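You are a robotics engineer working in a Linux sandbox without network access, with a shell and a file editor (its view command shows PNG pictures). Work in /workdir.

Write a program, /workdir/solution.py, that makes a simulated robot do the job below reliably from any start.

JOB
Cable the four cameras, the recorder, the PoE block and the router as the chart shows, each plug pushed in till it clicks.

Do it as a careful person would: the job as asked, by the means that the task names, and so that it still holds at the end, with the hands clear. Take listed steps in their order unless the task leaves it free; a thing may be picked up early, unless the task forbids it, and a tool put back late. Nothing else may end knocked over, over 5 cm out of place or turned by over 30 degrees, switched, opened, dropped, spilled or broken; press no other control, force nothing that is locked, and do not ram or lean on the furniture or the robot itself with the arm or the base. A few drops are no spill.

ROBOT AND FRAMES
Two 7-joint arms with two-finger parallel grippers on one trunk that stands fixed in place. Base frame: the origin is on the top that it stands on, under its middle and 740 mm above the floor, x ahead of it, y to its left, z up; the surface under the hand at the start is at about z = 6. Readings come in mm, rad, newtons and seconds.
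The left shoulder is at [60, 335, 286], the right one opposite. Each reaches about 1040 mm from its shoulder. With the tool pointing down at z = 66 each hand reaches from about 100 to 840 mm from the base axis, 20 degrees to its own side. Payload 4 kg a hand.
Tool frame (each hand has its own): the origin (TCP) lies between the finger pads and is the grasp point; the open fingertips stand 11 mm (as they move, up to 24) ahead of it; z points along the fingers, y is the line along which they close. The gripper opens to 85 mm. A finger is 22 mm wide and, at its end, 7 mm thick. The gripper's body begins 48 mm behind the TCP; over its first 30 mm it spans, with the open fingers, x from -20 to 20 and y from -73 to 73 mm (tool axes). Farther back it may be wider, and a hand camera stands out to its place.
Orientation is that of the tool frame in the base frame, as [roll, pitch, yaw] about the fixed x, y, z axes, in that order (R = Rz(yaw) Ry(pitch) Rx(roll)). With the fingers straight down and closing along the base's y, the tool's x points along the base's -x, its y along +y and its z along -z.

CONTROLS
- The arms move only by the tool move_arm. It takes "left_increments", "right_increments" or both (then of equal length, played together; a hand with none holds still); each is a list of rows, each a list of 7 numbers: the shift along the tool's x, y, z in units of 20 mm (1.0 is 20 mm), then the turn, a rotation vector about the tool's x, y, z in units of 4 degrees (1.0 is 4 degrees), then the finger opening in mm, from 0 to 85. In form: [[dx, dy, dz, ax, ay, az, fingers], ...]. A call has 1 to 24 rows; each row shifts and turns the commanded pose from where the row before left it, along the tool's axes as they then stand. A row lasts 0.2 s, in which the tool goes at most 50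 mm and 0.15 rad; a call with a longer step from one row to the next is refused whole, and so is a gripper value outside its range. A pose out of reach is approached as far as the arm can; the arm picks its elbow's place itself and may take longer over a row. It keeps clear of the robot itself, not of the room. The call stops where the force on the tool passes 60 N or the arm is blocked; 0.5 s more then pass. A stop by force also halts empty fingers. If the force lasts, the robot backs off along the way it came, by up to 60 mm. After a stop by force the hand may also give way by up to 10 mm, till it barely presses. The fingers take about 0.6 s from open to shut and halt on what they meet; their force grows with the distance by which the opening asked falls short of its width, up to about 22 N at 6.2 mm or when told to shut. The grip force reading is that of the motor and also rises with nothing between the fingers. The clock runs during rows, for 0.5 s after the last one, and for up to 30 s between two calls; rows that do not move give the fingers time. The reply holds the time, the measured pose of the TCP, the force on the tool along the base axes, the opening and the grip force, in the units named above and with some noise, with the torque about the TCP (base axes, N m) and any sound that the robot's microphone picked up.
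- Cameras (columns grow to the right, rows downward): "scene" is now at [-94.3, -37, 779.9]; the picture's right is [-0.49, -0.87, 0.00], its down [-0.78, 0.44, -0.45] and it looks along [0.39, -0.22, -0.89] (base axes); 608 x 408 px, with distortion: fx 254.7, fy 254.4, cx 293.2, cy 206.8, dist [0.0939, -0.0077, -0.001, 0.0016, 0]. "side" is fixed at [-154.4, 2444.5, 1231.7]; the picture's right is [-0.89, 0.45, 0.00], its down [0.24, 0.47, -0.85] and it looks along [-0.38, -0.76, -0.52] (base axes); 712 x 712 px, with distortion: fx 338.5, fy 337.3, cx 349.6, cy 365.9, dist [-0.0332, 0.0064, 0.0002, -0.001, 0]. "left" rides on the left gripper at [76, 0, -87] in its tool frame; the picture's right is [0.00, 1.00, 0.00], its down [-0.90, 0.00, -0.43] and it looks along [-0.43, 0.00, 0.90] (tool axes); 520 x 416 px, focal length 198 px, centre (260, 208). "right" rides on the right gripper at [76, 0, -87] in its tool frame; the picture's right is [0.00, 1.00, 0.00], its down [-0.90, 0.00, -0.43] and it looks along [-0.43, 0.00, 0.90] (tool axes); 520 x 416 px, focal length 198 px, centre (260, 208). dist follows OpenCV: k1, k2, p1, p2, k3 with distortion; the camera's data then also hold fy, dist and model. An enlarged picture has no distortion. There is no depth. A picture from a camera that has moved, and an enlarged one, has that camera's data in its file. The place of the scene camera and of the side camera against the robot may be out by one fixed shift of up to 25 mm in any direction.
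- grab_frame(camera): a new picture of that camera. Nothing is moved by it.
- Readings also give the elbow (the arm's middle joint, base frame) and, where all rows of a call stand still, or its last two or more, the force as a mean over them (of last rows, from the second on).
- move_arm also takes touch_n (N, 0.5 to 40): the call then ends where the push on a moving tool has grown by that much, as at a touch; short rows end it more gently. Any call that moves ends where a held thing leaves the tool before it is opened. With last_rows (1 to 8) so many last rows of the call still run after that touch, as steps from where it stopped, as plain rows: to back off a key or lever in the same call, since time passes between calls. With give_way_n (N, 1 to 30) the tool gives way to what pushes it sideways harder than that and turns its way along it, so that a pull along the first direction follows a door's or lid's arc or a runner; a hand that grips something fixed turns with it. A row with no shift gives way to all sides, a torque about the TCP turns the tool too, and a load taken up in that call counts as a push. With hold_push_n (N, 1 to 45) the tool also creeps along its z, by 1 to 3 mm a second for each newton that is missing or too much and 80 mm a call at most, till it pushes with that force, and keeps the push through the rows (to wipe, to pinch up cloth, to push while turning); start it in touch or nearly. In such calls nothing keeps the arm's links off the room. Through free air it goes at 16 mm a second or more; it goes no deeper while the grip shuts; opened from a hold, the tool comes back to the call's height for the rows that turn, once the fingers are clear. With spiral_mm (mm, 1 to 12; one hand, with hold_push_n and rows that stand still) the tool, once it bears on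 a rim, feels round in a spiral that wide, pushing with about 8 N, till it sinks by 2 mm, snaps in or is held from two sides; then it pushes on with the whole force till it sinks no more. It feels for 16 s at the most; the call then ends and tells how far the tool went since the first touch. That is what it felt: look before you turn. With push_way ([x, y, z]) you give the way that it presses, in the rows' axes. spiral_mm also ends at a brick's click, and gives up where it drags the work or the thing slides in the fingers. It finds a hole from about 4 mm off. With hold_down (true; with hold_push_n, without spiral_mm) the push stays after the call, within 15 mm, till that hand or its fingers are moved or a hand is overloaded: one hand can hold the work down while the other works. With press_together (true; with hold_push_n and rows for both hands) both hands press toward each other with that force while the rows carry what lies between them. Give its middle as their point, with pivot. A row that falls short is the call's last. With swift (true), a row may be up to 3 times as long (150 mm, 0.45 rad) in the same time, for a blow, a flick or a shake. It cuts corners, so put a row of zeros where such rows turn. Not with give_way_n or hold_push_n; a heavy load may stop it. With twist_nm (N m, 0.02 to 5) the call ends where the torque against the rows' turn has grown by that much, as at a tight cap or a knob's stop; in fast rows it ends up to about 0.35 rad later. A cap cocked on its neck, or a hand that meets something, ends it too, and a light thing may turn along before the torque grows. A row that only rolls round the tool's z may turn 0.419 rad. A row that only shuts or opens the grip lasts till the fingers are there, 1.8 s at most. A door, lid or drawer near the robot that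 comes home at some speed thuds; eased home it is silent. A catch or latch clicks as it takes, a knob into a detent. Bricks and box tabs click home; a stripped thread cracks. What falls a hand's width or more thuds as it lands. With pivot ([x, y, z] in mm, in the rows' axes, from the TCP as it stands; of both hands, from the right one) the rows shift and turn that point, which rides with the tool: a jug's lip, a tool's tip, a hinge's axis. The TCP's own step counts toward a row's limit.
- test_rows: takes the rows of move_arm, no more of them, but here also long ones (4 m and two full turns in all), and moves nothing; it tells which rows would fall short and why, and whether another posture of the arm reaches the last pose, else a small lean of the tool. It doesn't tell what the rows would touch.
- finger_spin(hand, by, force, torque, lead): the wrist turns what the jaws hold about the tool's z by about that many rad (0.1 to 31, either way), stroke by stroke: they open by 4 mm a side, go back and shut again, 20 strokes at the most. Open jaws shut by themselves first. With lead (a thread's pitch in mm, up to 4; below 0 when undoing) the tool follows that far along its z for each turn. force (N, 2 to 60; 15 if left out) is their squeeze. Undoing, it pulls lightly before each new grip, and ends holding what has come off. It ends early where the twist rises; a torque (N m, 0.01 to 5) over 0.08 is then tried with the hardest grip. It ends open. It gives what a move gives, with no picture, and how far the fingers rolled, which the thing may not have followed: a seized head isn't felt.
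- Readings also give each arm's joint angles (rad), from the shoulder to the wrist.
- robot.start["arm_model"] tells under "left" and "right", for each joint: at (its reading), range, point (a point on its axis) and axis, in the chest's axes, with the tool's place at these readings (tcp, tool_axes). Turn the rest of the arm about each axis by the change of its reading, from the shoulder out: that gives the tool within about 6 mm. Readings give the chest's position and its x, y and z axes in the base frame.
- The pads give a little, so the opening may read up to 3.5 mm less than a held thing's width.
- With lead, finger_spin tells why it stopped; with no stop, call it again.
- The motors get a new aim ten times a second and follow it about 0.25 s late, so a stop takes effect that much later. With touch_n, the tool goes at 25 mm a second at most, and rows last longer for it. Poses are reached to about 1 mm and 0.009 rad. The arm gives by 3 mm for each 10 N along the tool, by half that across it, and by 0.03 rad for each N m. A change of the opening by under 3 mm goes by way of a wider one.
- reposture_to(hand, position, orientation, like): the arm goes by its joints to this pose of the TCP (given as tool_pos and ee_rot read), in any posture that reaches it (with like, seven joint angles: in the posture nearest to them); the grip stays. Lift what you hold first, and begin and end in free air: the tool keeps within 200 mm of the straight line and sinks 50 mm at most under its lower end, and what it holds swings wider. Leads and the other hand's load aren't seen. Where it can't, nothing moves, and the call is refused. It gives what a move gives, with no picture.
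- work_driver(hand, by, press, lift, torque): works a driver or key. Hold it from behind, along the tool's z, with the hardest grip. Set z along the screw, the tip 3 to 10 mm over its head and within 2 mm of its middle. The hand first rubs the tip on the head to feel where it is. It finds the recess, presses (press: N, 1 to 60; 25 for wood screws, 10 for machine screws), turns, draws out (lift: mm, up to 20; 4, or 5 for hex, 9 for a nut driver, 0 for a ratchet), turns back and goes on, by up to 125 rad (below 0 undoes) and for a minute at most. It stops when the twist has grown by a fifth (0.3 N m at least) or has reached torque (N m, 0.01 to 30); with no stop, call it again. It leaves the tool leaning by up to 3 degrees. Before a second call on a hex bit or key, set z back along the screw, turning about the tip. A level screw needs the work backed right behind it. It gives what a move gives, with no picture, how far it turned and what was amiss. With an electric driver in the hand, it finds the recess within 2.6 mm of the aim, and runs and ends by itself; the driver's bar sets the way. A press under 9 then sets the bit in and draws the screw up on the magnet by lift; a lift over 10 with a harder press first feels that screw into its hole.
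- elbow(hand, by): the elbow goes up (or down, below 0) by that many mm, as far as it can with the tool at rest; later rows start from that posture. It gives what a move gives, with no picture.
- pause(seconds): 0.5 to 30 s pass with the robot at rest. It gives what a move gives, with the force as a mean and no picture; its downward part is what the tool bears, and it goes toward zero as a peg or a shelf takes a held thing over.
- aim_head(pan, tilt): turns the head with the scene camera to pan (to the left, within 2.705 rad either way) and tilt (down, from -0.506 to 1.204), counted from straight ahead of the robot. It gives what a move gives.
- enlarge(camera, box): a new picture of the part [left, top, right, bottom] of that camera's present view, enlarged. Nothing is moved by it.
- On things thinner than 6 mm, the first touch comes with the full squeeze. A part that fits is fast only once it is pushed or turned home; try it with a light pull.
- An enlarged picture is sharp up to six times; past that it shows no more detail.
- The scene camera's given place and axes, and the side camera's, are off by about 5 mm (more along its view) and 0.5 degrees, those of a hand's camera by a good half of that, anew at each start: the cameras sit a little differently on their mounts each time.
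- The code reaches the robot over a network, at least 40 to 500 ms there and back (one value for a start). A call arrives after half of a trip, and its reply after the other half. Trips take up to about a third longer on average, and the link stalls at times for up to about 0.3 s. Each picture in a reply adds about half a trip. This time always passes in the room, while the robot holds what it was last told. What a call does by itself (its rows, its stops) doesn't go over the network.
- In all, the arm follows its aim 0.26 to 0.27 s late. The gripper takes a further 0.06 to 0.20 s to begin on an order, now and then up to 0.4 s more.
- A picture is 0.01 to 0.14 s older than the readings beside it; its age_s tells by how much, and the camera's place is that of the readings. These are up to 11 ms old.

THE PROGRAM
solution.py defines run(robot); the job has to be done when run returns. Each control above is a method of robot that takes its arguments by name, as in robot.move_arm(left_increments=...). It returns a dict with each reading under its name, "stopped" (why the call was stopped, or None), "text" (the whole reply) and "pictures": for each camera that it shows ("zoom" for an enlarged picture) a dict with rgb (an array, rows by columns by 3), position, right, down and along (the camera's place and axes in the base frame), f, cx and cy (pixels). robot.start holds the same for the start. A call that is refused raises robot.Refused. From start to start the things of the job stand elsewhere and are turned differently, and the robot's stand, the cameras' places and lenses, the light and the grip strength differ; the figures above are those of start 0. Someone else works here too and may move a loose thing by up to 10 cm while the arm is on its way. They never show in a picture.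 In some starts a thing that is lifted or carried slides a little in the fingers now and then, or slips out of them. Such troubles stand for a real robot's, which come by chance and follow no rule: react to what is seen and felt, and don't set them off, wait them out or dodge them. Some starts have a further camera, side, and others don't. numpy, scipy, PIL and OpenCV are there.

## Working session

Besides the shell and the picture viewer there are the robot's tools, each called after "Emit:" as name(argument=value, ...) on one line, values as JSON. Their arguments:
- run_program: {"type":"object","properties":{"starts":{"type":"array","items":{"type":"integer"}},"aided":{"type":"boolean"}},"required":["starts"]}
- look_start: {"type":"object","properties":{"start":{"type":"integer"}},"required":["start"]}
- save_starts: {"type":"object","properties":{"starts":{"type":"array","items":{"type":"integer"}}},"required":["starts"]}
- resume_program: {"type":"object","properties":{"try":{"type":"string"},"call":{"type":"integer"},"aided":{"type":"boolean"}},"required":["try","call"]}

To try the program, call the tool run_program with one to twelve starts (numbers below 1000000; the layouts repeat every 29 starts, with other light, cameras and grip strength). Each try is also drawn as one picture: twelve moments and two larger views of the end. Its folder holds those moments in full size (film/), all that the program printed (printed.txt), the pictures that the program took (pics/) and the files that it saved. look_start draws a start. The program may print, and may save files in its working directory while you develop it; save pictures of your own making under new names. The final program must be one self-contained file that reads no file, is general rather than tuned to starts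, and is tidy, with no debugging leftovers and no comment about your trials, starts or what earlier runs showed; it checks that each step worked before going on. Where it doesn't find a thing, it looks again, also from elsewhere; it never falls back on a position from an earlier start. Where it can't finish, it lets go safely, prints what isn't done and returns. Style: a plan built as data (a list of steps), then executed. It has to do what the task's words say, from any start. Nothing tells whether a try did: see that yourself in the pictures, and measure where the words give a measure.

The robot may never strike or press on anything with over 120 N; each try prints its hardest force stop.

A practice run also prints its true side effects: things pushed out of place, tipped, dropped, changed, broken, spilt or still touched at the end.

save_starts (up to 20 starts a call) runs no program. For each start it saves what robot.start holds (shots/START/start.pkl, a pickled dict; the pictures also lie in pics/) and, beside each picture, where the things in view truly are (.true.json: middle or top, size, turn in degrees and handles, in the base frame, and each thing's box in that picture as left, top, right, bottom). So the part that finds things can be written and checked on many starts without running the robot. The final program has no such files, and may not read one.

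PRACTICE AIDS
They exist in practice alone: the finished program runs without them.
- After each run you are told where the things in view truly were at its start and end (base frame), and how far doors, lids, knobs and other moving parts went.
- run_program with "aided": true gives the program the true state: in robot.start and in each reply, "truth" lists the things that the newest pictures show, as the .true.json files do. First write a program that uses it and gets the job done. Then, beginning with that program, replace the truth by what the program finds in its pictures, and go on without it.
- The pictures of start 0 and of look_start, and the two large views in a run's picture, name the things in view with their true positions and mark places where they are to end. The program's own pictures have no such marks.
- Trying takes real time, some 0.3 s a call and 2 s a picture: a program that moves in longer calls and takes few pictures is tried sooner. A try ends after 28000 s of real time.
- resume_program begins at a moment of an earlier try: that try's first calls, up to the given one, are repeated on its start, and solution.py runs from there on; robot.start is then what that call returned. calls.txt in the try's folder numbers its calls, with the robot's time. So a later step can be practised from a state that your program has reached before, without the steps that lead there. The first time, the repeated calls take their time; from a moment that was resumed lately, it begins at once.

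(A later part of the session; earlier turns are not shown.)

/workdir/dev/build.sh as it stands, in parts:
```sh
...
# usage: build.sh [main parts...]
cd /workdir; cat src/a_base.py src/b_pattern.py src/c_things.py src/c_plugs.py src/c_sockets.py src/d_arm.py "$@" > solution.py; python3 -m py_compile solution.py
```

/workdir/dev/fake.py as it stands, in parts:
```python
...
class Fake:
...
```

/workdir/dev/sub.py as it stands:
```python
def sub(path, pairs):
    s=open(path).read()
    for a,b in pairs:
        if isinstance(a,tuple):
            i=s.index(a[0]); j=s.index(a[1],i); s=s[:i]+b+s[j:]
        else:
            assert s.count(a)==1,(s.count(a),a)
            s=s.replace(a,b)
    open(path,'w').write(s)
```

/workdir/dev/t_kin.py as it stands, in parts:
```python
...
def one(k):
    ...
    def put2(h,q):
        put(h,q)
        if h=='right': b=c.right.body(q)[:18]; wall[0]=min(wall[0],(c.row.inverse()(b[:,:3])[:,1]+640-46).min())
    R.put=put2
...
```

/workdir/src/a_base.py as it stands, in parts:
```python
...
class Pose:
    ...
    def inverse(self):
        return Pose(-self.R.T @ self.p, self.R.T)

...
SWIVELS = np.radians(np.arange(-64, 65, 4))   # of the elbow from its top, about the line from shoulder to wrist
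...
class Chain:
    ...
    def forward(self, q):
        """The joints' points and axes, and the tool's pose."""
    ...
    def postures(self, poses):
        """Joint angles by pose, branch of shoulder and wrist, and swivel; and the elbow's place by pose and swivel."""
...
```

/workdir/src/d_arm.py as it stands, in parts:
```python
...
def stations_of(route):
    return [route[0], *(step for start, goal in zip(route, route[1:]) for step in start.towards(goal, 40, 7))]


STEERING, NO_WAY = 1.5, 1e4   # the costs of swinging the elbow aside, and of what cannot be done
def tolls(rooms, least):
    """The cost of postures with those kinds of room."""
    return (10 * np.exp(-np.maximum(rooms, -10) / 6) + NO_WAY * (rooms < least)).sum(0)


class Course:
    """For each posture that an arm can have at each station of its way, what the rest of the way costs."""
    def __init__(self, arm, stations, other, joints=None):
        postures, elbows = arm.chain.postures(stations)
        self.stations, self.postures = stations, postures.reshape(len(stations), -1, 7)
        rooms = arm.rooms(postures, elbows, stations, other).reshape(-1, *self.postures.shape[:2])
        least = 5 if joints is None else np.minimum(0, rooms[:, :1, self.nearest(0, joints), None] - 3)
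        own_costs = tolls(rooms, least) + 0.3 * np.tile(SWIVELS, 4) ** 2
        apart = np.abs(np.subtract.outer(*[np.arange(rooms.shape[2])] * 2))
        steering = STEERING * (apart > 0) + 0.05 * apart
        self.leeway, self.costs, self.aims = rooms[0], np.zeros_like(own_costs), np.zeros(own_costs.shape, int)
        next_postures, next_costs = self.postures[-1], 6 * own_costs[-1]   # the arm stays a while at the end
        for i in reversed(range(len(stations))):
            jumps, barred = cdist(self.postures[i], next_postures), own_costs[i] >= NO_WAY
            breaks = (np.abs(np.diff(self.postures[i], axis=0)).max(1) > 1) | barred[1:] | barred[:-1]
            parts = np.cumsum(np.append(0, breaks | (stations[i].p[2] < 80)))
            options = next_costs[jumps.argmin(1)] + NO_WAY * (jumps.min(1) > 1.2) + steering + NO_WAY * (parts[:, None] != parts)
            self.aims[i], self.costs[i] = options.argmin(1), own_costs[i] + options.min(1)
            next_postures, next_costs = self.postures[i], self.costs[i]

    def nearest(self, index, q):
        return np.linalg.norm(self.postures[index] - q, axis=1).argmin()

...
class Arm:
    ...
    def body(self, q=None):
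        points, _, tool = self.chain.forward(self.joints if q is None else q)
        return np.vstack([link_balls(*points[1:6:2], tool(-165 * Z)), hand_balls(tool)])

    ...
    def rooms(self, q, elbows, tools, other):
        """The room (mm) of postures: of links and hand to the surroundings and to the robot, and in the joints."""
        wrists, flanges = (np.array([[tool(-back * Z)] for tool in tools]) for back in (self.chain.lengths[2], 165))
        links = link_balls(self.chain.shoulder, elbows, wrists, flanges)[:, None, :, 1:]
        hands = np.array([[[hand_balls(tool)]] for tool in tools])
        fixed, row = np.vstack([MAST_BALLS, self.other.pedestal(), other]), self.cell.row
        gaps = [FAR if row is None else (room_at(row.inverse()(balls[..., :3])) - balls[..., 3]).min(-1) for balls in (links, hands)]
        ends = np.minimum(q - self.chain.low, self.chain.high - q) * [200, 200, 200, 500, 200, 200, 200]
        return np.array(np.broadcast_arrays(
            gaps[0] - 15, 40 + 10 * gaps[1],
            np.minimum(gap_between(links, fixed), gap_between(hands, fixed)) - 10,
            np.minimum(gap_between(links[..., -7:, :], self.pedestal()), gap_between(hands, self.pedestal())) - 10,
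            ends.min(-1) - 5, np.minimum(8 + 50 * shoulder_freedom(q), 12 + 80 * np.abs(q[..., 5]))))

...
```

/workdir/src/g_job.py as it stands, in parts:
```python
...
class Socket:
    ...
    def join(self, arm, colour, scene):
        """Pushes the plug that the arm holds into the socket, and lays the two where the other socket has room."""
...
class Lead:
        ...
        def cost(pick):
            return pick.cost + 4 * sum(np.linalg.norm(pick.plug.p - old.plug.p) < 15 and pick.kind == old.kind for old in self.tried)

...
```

```bash
cd /workdir && cat > /tmp/t3.py <<'EOF'
src=open('/workdir/dev/t_kin.py').read().split("if __name__=='__main__':\n    for r in Pool")[0]
exec(src)
k=int(sys.argv[1]); sys.argv=['x']
old=Arm.steer
def st(self,route,then=(),**o):
    try: return old(self,route,then,**o)
    except Trouble:
        S=stations_of([self.aim,*route,*then]); print('FAIL',self.name,self.aim,self.joints,route,then)
        c=Course(self,S,self.other.body(),self.joints); p,e=self.chain.postures(S); r=self.rooms(p,e,S,self.other.body()).reshape(6,len(S),-1)
        k=c.nearest(0,self.joints); print(k,c.costs[0].min(),c.cost(self.joints))
        b=k//33
        for i in range(len(S)): print(S[i],''.join('.' if r[:,i,n].min()>=5 else ',' if r[:,i,n].min()>=0 else 'WHROJS'[r[:,i,n].argmin()] for n in range(132)))
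        raise
Arm.steer=st
oldput=Fake.put
print(one(k))
EOF
python3 /tmp/t3.py 0 | cut -c1-260; python3 /tmp/t3.py 10 | cut -c1-260 | head -40
```

```text
FAIL right <363.2 -351.1 222.1 | 180.0 -0.0 -180.0> [ 1.98 -0.18  1.97  2.08  0.19  1.   -3.25] [<317.3 -194.7 339.9 | -165.2 -0.0 180.0>, <317.0 -192.5 339.9 | 180.0 -0.0 180.0>, <363.2 -351.0 339.9 | 180.0 -0.0 180.0>, <363.2 -351.0 64.9 | 180.0 -0.0 180.0>,
83 4.65054570938851 10052.029382379558
<363.2 -351.1 222.1 | 180.0 -0.0 -180.0> ................JJJ.......WWWWWWW..............,JJJ,.......WWWWWWW................JJJJ......WWWWWWW..............,JJJ,.......WWWWWWW
<355.5 -325.1 241.7 | -177.5 -0.0 180.0> ...............,JJJ........WWWWWW..............,JJJ,........WWWWWW................JJJ........WWWWWW..............,JJJ,........WWWWWW
<347.9 -299.0 261.4 | -175.1 -0.0 180.0> ...............JJJ,........,WWWWW..............JJJJ,........,WWWWW...............JJJ,........,WWWWW..............JJJJJ........,WWWWW
<340.2 -272.9 281.0 | -172.6 -0.0 180.0> ..............,JJJ..........WWWWW..............JJJJJ.........WWWWW..............JJJJ..........WWWWW..............JJJJJ.........WWWWW
<332.6 -246.8 300.6 | -170.1 -0.0 180.0> .............,JJJ,...........,WWW..............JJJJJ..........,WWW.............JJJ,............,WWW..............JJJJJ..........,WWW
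<324.9 -220.8 320.3 | -167.6 -0.0 180.0> ............,JJJJ.............................,JJJJJ..........................,JJJ...............................JJJJJ,.............
<317.3 -194.7 339.9 | -165.2 -0.0 180.0> ...........,JJJJJ.............................,JJJJJ,........................,JJJ...............................,JJJJJ,.............
<317.2 -194.0 339.9 | -170.1 -0.0 180.0> ..........JJJJ,.J.............................,JJJJJ,.......................JJJJ................................,JJJJJ,.............
<317.1 -193.2 339.9 | -175.1 -0.0 180.0> ........,JJJJ...J.............................,JJJJJ,.....................,JJJ,.................................,JJJJJ,.............
<317.0 -192.5 339.9 | 180.0 -0.0 180.0> .......JJJJ,....J.............................,JJJJJ,....................JJJJ...................................,JJJJJ,.............
<326.2 -224.2 339.9 | 180.0 -0.0 180.0> .........JJJJ,..J.............................,JJJJJ,......................JJJJ.................................,JJJJJ,.............
<335.5 -255.9 339.9 | 180.0 -0.0 180.0> ...........JJJJ,J............,WWW.............,JJJJJ,.........,WWW...........JJJ,..............,WWW.............,JJJJJ,.........,WWW
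<344.7 -287.6 339.9 | 180.0 -0.0 180.0> .............JJJJ...........,WWWW.............,JJJJJ,........,WWWW............,JJJ............,WWWW.............,JJJJJ,........,WWWW
<353.9 -319.3 339.9 | 180.0 -0.0 180.0> ...............JJJJ.........WWWWW.............,JJJJJ,........WWWWW..............,JJJ,.........WWWWW.............,JJJJJ,........WWWWW
<363.2 -351.0 339.9 | 180.0 -0.0 180.0> ................JJJJ,......,WWWWW.............,JJJJJ........,WWWWW................JJJJ,......,WWWWW..............JJJJJ,.......,WWWWW
<363.2 -351.0 300.6 | 180.0 -0.0 180.0> ................JJJJ.......WWWWWW..............JJJJJ........WWWWWW................JJJJ.......WWWWWW..............JJJJJ........WWWWWW
<363.2 -351.0 261.3 | 180.0 -0.0 180.0> ................JJJ,......,WWWWWW..............JJJJ,.......,WWWWWW................JJJJ......,WWWWWW..............,JJJJ.......,WWWWWW
<363.2 -351.0 222.0 | 180.0 -0.0 180.0> ................JJJ.......WWWWWWW..............,JJJ,.......WWWWWWW................JJJJ......WWWWWWW..............,JJJ,.......WWWWWWW
<363.2 -351.0 182.8 | 180.0 -0.0 180.0> ................JJJ.......WWWWWWW...............JJJ........WWWWWWW................JJJ,......WWWWWWW...............JJJ........WWWWWWW
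<363.2 -351.0 143.5 | 180.0 -0.0 180.0> ................JJ,......,WWWWWWW...............JJJ.......,WWWWWWW...............JJJJ......,WWWWWWW...............JJJ.......,WWWWWWW
<363.2 -351.0 104.2 | 180.0 -0.0 180.0> ................JJ.......,WWWWWWW...............,J,.......,WWWWWWW...............JJJ,......,WWWWWWW...............JJ,.......,WWWWWWW
<363.2 -351.0 64.9 | 180.0 -0.0 180.0> ................JJ.......WWWWWWWW................J........WWWWWWWW..............JJJJ.......WWWWWWWW..............JJJ........WWWWWWWW
<373.2 -351.0 36.1 | 180.0 -0.0 180.0> ................J........WWWWWWWW................J........WWWWWWWW..............JJJJ.......WWWWWWWW..............JJJ,.......WWWWWWWW
<395.7 -351.0 36.1 | 180.0 -0.0 180.0> ................J,.......WWWWWWWW................J........WWWWWWWW..............JJJJ.......WWWWWWWW..............JJJ,.......WWWWWWWW
(0, (414, 53), 'bla:r0 [pink1: the right arm has no room for its way]', '| steer', 32, 'flip', 3, 'aloft', 0, 'wall', 43, 'robot s', 643, 'cpu', 23)
FAIL right <313.0 -382.4 234.1 | -172.0 -0.0 180.0> [-1.48  0.   -1.25  2.11  0.    1.03 -2.77] (<279.1 -414.1 290.1 | 180.0 -0.0 180.0>, <363.7 -335.2 150.0 | -160.0 -0.0 180.0>, <363.7 -335.2 128.0 | -160.0 -0.0 180.0>) [<304.0 -356.9 70.0 | -160.0 -0.0 180.
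17 4.23428720564755 10009.58808401033
<313.0 -382.4 234.1 | -172.0 -0.0 180.0> ................J...JJJ...WWWWWWW..............JJJJ,.......WWWWWWW....................JJJ...WWWWWWW..............,JJJ,.......WWWWWWW
<296.0 -398.3 262.1 | -176.0 -0.0 180.0> ................J...,JJJ..,WWWWWW..............JJJJJ.......,WWWWWW....................JJJ,..,WWWWWW..............JJJJJ.......,WWWWWW
<279.1 -414.1 290.1 | 180.0 -0.0 180.0> ................JJ...JJJ,..WWWWWW.............,JJJJJ,.......WWWWWW....................JJJJ...WWWWWW.............,JJJJJ,.......WWWWWW
<296.0 -398.3 262.1 | -176.0 -0.0 180.0> ................J...,JJJ..,WWWWWW..............JJJJJ.......,WWWWWW....................JJJ,..,WWWWWW..............JJJJJ.......,WWWWWW
<312.9 -382.5 234.1 | -172.0 -0.0 180.0> ................J...JJJ...WWWWWWW..............JJJJ,.......WWWWWWW....................JJJ...WWWWWWW..............,JJJ,.......WWWWWWW
<329.8 -366.7 206.0 | -168.0 -0.0 180.0> ...................,JJ,...WWWWWWW..............,JJJ,.......WWWWWWW................J...JJJ...WWWWWWW..............,JJJ,.......WWWWWWW
<346.8 -351.0 178.0 | -164.0 -0.0 180.0> ...................JJJ....WWWWWWW...............JJJ........WWWWWWW................J...JJ,...WWWWWWW...............JJJ........WWWWWWW
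<363.7 -335.2 150.0 | -160.0 0.0 180.0> ...................JJJ....WWWWWWW...............JJJ........WWWWWWW...............,J..,JJ....WWWWWWW...............JJJ........WWWWWWW
<363.7 -335.2 128.0 | -160.0 -0.0 180.0> ...................JJ.....WWWWWWW...............JJJ........WWWWWWW...............JJ..JJ,....WWWWWWW...............JJJ........WWWWWWW
<343.8 -342.4 108.7 | -160.0 -0.0 180.0> ..................,JJ....,WWWWWWW...............,J,.......,WWWWWWW...............JJ..JJ....,WWWWWWW...............JJ,.......,WWWWWWW
<323.9 -349.7 89.3 | -160.0 -0.0 180.0> ..................JJ.....WWWWWWWW................J........WWWWWWWW...............JJ..J,....WWWWWWWW...............JJ........WWWWWWWW
<304.0 -356.9 70.0 | -160.0 -0.0 180.0> ..................J......WWWWWWWW................J........WWWWWWWW..............JJJ.JJ.....WWWWWWWW..............JJJ........WWWWWWWW
<304.0 -356.9 47.5 | -160.0 -0.0 180.0> ,,,,,,,,,,,......,.......WWWWWWWW,,,,,,,,,,,.....J........WWWWWWWW..............JJJ.J.....,WWWWWWWW..............JJJ.......,WWWWWWWW
<304.0 -356.9 25.0 | -160.0 -0.0 180.0> JJJJJJJJJJJJJ,,,........,WWWWWWWWJJJJJJJJJJJJJ,,,J.......,WWWWWWWW.............JJJJJ,,,JJJJWWWWWWWW.............JJJJ,,,,JJJJWWWWWWWW
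<304.0 -356.9 57.5 | -160.0 -0.0 180.0> ..................J......WWWWWWWW................J........WWWWWWWW..............JJJ.J......WWWWWWWW..............JJJ........WWWWWWWW
<304.0 -356.9 90.0 | -160.0 -0.0 180.0> ..................,J.....WWWWWWWW................J........WWWWWWWW..............,JJ..JJ....WWWWWWWW..............,JJ........WWWWWWWW
<310.4 -354.9 90.0 | -166.7 -0.0 180.0> ..................J......WWWWWWWW................J........WWWWWWWW...............JJ.JJ.....WWWWWWWW...............JJ........WWWWWWWW
<316.8 -353.0 90.0 | -173.3 -0.0 180.0> .................J,......WWWWWWWW................J........WWWWWWWW...............JJ,J......WWWWWWWW...............JJ........WWWWWWWW
<323.2 -351.0 90.0 | 180.0 -0.0 180.0> ................JJ.......WWWWWWWW................J........WWWWWWWW...............JJJ.......WWWWWWWW...............JJ........WWWWWWWW
<323.2 -351.0 63.1 | 180.0 -0.0 180.0> ................J........WWWWWWWW................J........WWWWWWWW..............JJJJ.......WWWWWWWW..............JJJ........WWWWWWWW
<323.2 -351.0 36.2 | 180.0 -0.0 180.0> ................J........WWWWWWWW................J........WWWWWWWW..............JJJ........WWWWWWWW..............JJJ........WWWWWWWW
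<345.7 -351.0 36.2 | 180.0 -0.0 180.0> ................J........WWWWWWWW................J........WWWWWWWW..............JJJ,.......WWWWWWWW..............JJJ,.......WWWWWWWW
(10, (364, 53), 'bla:r-10 bla1:XX pin:r-10 [pink2: the right arm has no room for its way]', '| steer', 45, 'flip', 2, 'aloft', 0, 'wall', 31, 'robot s', 609, 'cpu', 21)
```

```bash
cd /workdir && python3 - <<'EOF'
exec(open('dev/sub.py').read())
sub('src/d_arm.py',[("        own_costs = tolls(rooms, least) + 0.3 * np.tile(SWIVELS, 4) ** 2\n",
"""        own_costs = tolls(rooms, least) + 0.2 * np.tile(SWIVELS, 4) ** 2
        own_costs += 5 * ndimage.gaussian_filter1d((own_costs >= NO_WAY) * 1.0, 1.5)   # the elbow may stray a little
""")])
EOF
timeout 550 python3 dev/t_kin.py 0 6 9 5 11 10; python3 /tmp/t3.py 6 | cut -c1-260 | head -30
```

```text
0 (414, 53) bla:r0 | steer 56 flip 3 aloft 0 wall 26 robot s 752 cpu 35
6 (364, -48) pin:r-10 pur:r-10 | steer 51 flip 3 aloft 0 wall 12 robot s 660 cpu 28
9 (414, 154) ora:l-10 bla:r-10 bla:r-10 | steer 40 flip 1 aloft 0 wall 33 robot s 650 cpu 25
5 (414, 3) whi1:(l-25) red:r-10 bla1:(r-25) bla:r-10 | steer 41 flip 3 aloft 0 wall 48 robot s 642 cpu 21
11 (414, 103)  | steer 47 flip 1 aloft 0 wall 26 robot s 677 cpu 20
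10 (364, 53) bla:r-10 bla1:XX pin:r-10 | steer 46 flip 1 aloft 0 wall 25 robot s 589 cpu 18
(6, (364, -48), 'pin:r-10 pur:r-10', '| steer', 51, 'flip', 3, 'aloft', 0, 'wall', 12, 'robot s', 660, 'cpu', 15)
```

```bash
cd /workdir && cat > /tmp/t4.py <<'EOF'
src=open('/workdir/dev/t_kin.py').read().split("if __name__=='__main__':\n    for r in Pool")[0]
src=src.replace("wall[0]=min(wall[0],","g=(c.row.inverse()(b[:,:3])[:,1]+640-46).min(); g<24 and print('GAP',round(g),q,c.right.chain.forward(q)[2]); wall[0]=min(wall[0],")
exec(src)
k=int(sys.argv[1]); sys.argv=['x','y']
print(one(k))
EOF
python3 /tmp/t4.py 6 | grep -B4 GAP | cut -c1-200 | head -40; (python3 dev/t_kin.py 1 2 3 4 7 8 12 13 14 15 16 17 18 19 20 21 22 23 24 25 26 27 28 > /tmp/kin.txt 2>&1 &)
```

```text
   travel right <189.0 -478.0 290.0 | 180.0 -0.0 180.0> cost 7.53
   steered right [ 0.26  0.53 -1.22  1.57 -2.64 -1.4  -1.52] [-0. -0. -0.  0. -0.  0. -0.]
   steered right [-1.42  0.45 -2.31  2.12 -2.8  -1.35 -1.01] [-0.  0. -0.  0.  0. -0. -0.]
   steered right [-1.74  0.35 -2.44  2.12 -2.91 -1.3  -0.79] [-0.  0. -0.  0.  0. -0. -0.]
GAP 12 [-1.96  0.92 -2.33  2.11 -2.52 -1.73 -0.5 ] <189.0 -478.0 290.0 | 180.0 -0.0 -180.0>
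```

```bash
cd /workdir && pkill -f t_kin.py; sed -i 's/gaps\[0\] - 15, 40 + 10/gaps[0] - 28, 40 + 10/' src/d_arm.py && timeout 570 python3 dev/t_kin.py $(seq 0 28)
```

```text
0 (414, 53) bla:r0 | steer 61 flip 5 aloft 0 wall 41 robot s 786 cpu 26
1 (414, 3) bla1:(r28) | steer 53 flip 2 aloft 0 wall 32 robot s 668 cpu 22
2 (414, 53) bla:r-10 bla:r0 | steer 47 flip 2 aloft 0 wall 36 robot s 687 cpu 24
3 (414, 53) bla:r0 | steer 52 flip 5 aloft 0 wall 47 robot s 762 cpu 25
4 (414, 3)  | steer 60 flip 2 aloft 0 wall 31 robot s 732 cpu 22
5 (414, 3) whi1:(l-25) red:r-10 bla1:(r-25) bla:r-10 | steer 43 flip 3 aloft 0 wall 48 robot s 655 cpu 22
6 (364, -48) bla1:(r-25) pin:r-10 pur:r-10 | steer 41 flip 3 aloft 0 wall 12 robot s 601 cpu 20
7 (414, 53) bla1:XX pin:r-10 | steer 42 flip 1 aloft 0 wall 48 robot s 625 cpu 22
8 (414, 53) bla1:(r0) | steer 52 flip 2 aloft 0 wall 48 robot s 710 cpu 22
9 (414, 154) ora:l-10 bla:r-10 bla:r-10 | steer 45 flip 1 aloft 0 wall 34 robot s 681 cpu 22
10 (364, 53) bla:r-10 bla1:XX pin:r-10 | steer 48 flip 1 aloft 0 wall 25 robot s 598 cpu 18
11 (414, 103) bla1:(r-25) | steer 40 flip 1 aloft 0 wall 48 robot s 618 cpu 18
12 (364, 53) bla:r-10 pin:r-10 | steer 51 flip 3 aloft 0 wall -6 robot s 707 cpu 19
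13 (364, 103) bla:r-10 pin:r-10 | steer 48 flip 1 aloft 0 wall 44 robot s 668 cpu 20
14 (414, 53) bla:r-10 bla1:XX | steer 50 flip 2 aloft 0 wall 48 robot s 686 cpu 23
15 (414, 103)  | steer 33 flip 1 aloft 0 wall 48 robot s 533 cpu 18
16 (414, -48) bla:r0 pin:r-10 | steer 35 flip 3 aloft 0 wall 39 robot s 636 cpu 21
17 (364, 3) red:r-10 pin:r-10 | steer 43 flip 6 aloft 0 wall 45 robot s 645 cpu 19
18 (414, 53) red:r-10 | steer 51 flip 1 aloft 0 wall 40 robot s 688 cpu 22
19 (414, 154) ora:l-10 bla:r-10 | steer 45 flip 1 aloft 0 wall 48 robot s 680 cpu 23
20 (414, 3) bla1:XX | steer 51 flip 3 aloft 0 wall 48 robot s 714 cpu 22
21 (364, 103) bla:r-10 pin1:(l0) | steer 61 flip 2 aloft 0 wall 48 robot s 711 cpu 22
22 (414, 53) bla:r-10 bla:r0 | steer 44 flip 2 aloft 0 wall 41 robot s 674 cpu 24
23 (414, 154) bla:r-10 bla1:(r-12) pin:r-10 | steer 47 flip 1 aloft 0 wall 48 robot s 652 cpu 24
24 (414, 103) pin:r-10 | steer 36 flip 1 aloft 0 wall 48 robot s 622 cpu 21
25 (414, 53) bla1:(r0) | steer 51 flip 2 aloft 0 wall 47 robot s 691 cpu 24
26 (414, 53) bla1:XX | steer 44 flip 1 aloft 0 wall 48 robot s 633 cpu 23
27 (414, 53) pin:r-10 | steer 45 flip 1 aloft 0 wall 37 robot s 637 cpu 22
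28 (414, 53) bla1:XX | steer 50 flip 1 aloft 0 wall 48 robot s 661 cpu 22
```

```bash
cd /workdir && sed -i 's/print(\x27GAP\x27,round(g),q,/print(\x27GAP\x27,round(g),PREV[0],q,/; s/wall\[0\]=min(wall\[0\],")$/PREV[0]=q; wall[0]=min(wall[0],")/; s/^exec(src)/PREV=[0]\nexec(src)/' /tmp/t4.py && python3 /tmp/t4.py 12 | grep -B4 -A2 GAP | cut -c1-220 | head -40;  python3 /tmp/t4.py 6 | grep -B3 -A2 GAP | cut -c1-220 | head -40
```

```text
   steered right [ 1.96  0.53  2.19  1.88  2.72 -1.59  0.29] [0. 0. 0. 0. 0. 0. 0.]
   steered right [ 1.78  0.68  2.23  1.87  2.62 -1.71  0.49] [-0. -0.  0.  0.  0.  0.  0.]
   travel right <279.0 -414.0 290.0 | 180.0 -0.0 180.0> cost 1.43
   travel right <363.7 -492.8 128.0 | 160.0 -0.0 180.0> cost 5.55
GAP -2 [ 2.07 -0.56  2.52  2.4   4.01 -0.42 -0.65] [ 2.07 -0.65  2.47  2.35  4.15 -0.46 -0.45] <323.2 -476.9 34.2 | -180.0 -0.0 180.0>
GAP -6 [ 2.07 -0.65  2.47  2.35  4.15 -0.46 -0.45] [ 2.1  -0.68  2.45  2.29  4.12 -0.51 -0.44] <345.8 -476.9 34.2 | -180.0 -0.0 180.0>
GAP 5 [ 2.1  -0.68  2.45  2.29  4.12 -0.51 -0.44] [ 1.97 -0.59  2.27  2.25  3.94 -0.64 -0.29] <345.8 -476.9 79.2 | -180.0 -0.0 180.0>
   travel right <279.0 -414.0 290.0 | 180.0 -0.0 180.0> cost 2.79
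   travel right <313.3 -315.0 128.0 | 154.5 -10.0 180.0> cost 18.29
   steered right [ 0.26  0.53 -1.22  1.57 -2.64 -1.4  -1.52] [-0. -0. -0.  0. -0.  0. -0.]
   steered right [-1.42  0.45 -2.31  2.12 -2.8  -1.35 -1.01] [-0.  0. -0.  0.  0. -0. -0.]
   steered right [-1.74  0.35 -2.44  2.12 -2.91 -1.3  -0.79] [-0.  0. -0.  0.  0. -0. -0.]
GAP 12 [-1.75  0.35 -2.44  2.12 -2.91 -1.3  -0.79] [-1.96  0.92 -2.33  2.11 -2.52 -1.73 -0.5 ] <189.0 -478.0 290.0 | 180.0 -0.0 -180.0>
   travel right <189.0 -208.0 290.0 | 180.0 -0.0 180.0> cost 4.88
   steered right [-1.39  0.66 -2.48  2.2  -2.75 -1.49 -1.23] [-0.  0. -0.  0. -0.  0. -0.]
```

```bash
cd /workdir; wc -l src/*.py; cat dev/b.sh
```

```text
   260 src/a_base.py
   124 src/b_pattern.py
    97 src/c_plugs.py
    52 src/c_sockets.py
   102 src/c_things.py
   311 src/d_arm.py
    96 src/e_scene.py
   227 src/f_holds.py
   756 src/g_job.py
    11 src/y_dev.py
    30 src/z_exp.py
    23 src/z_survey.py
  2089 total
#!/bin/bash
cd /workdir; dev/build.sh src/e_scene.py src/f_holds.py src/g_job.py "$@" && python3 dev/lint.py
```

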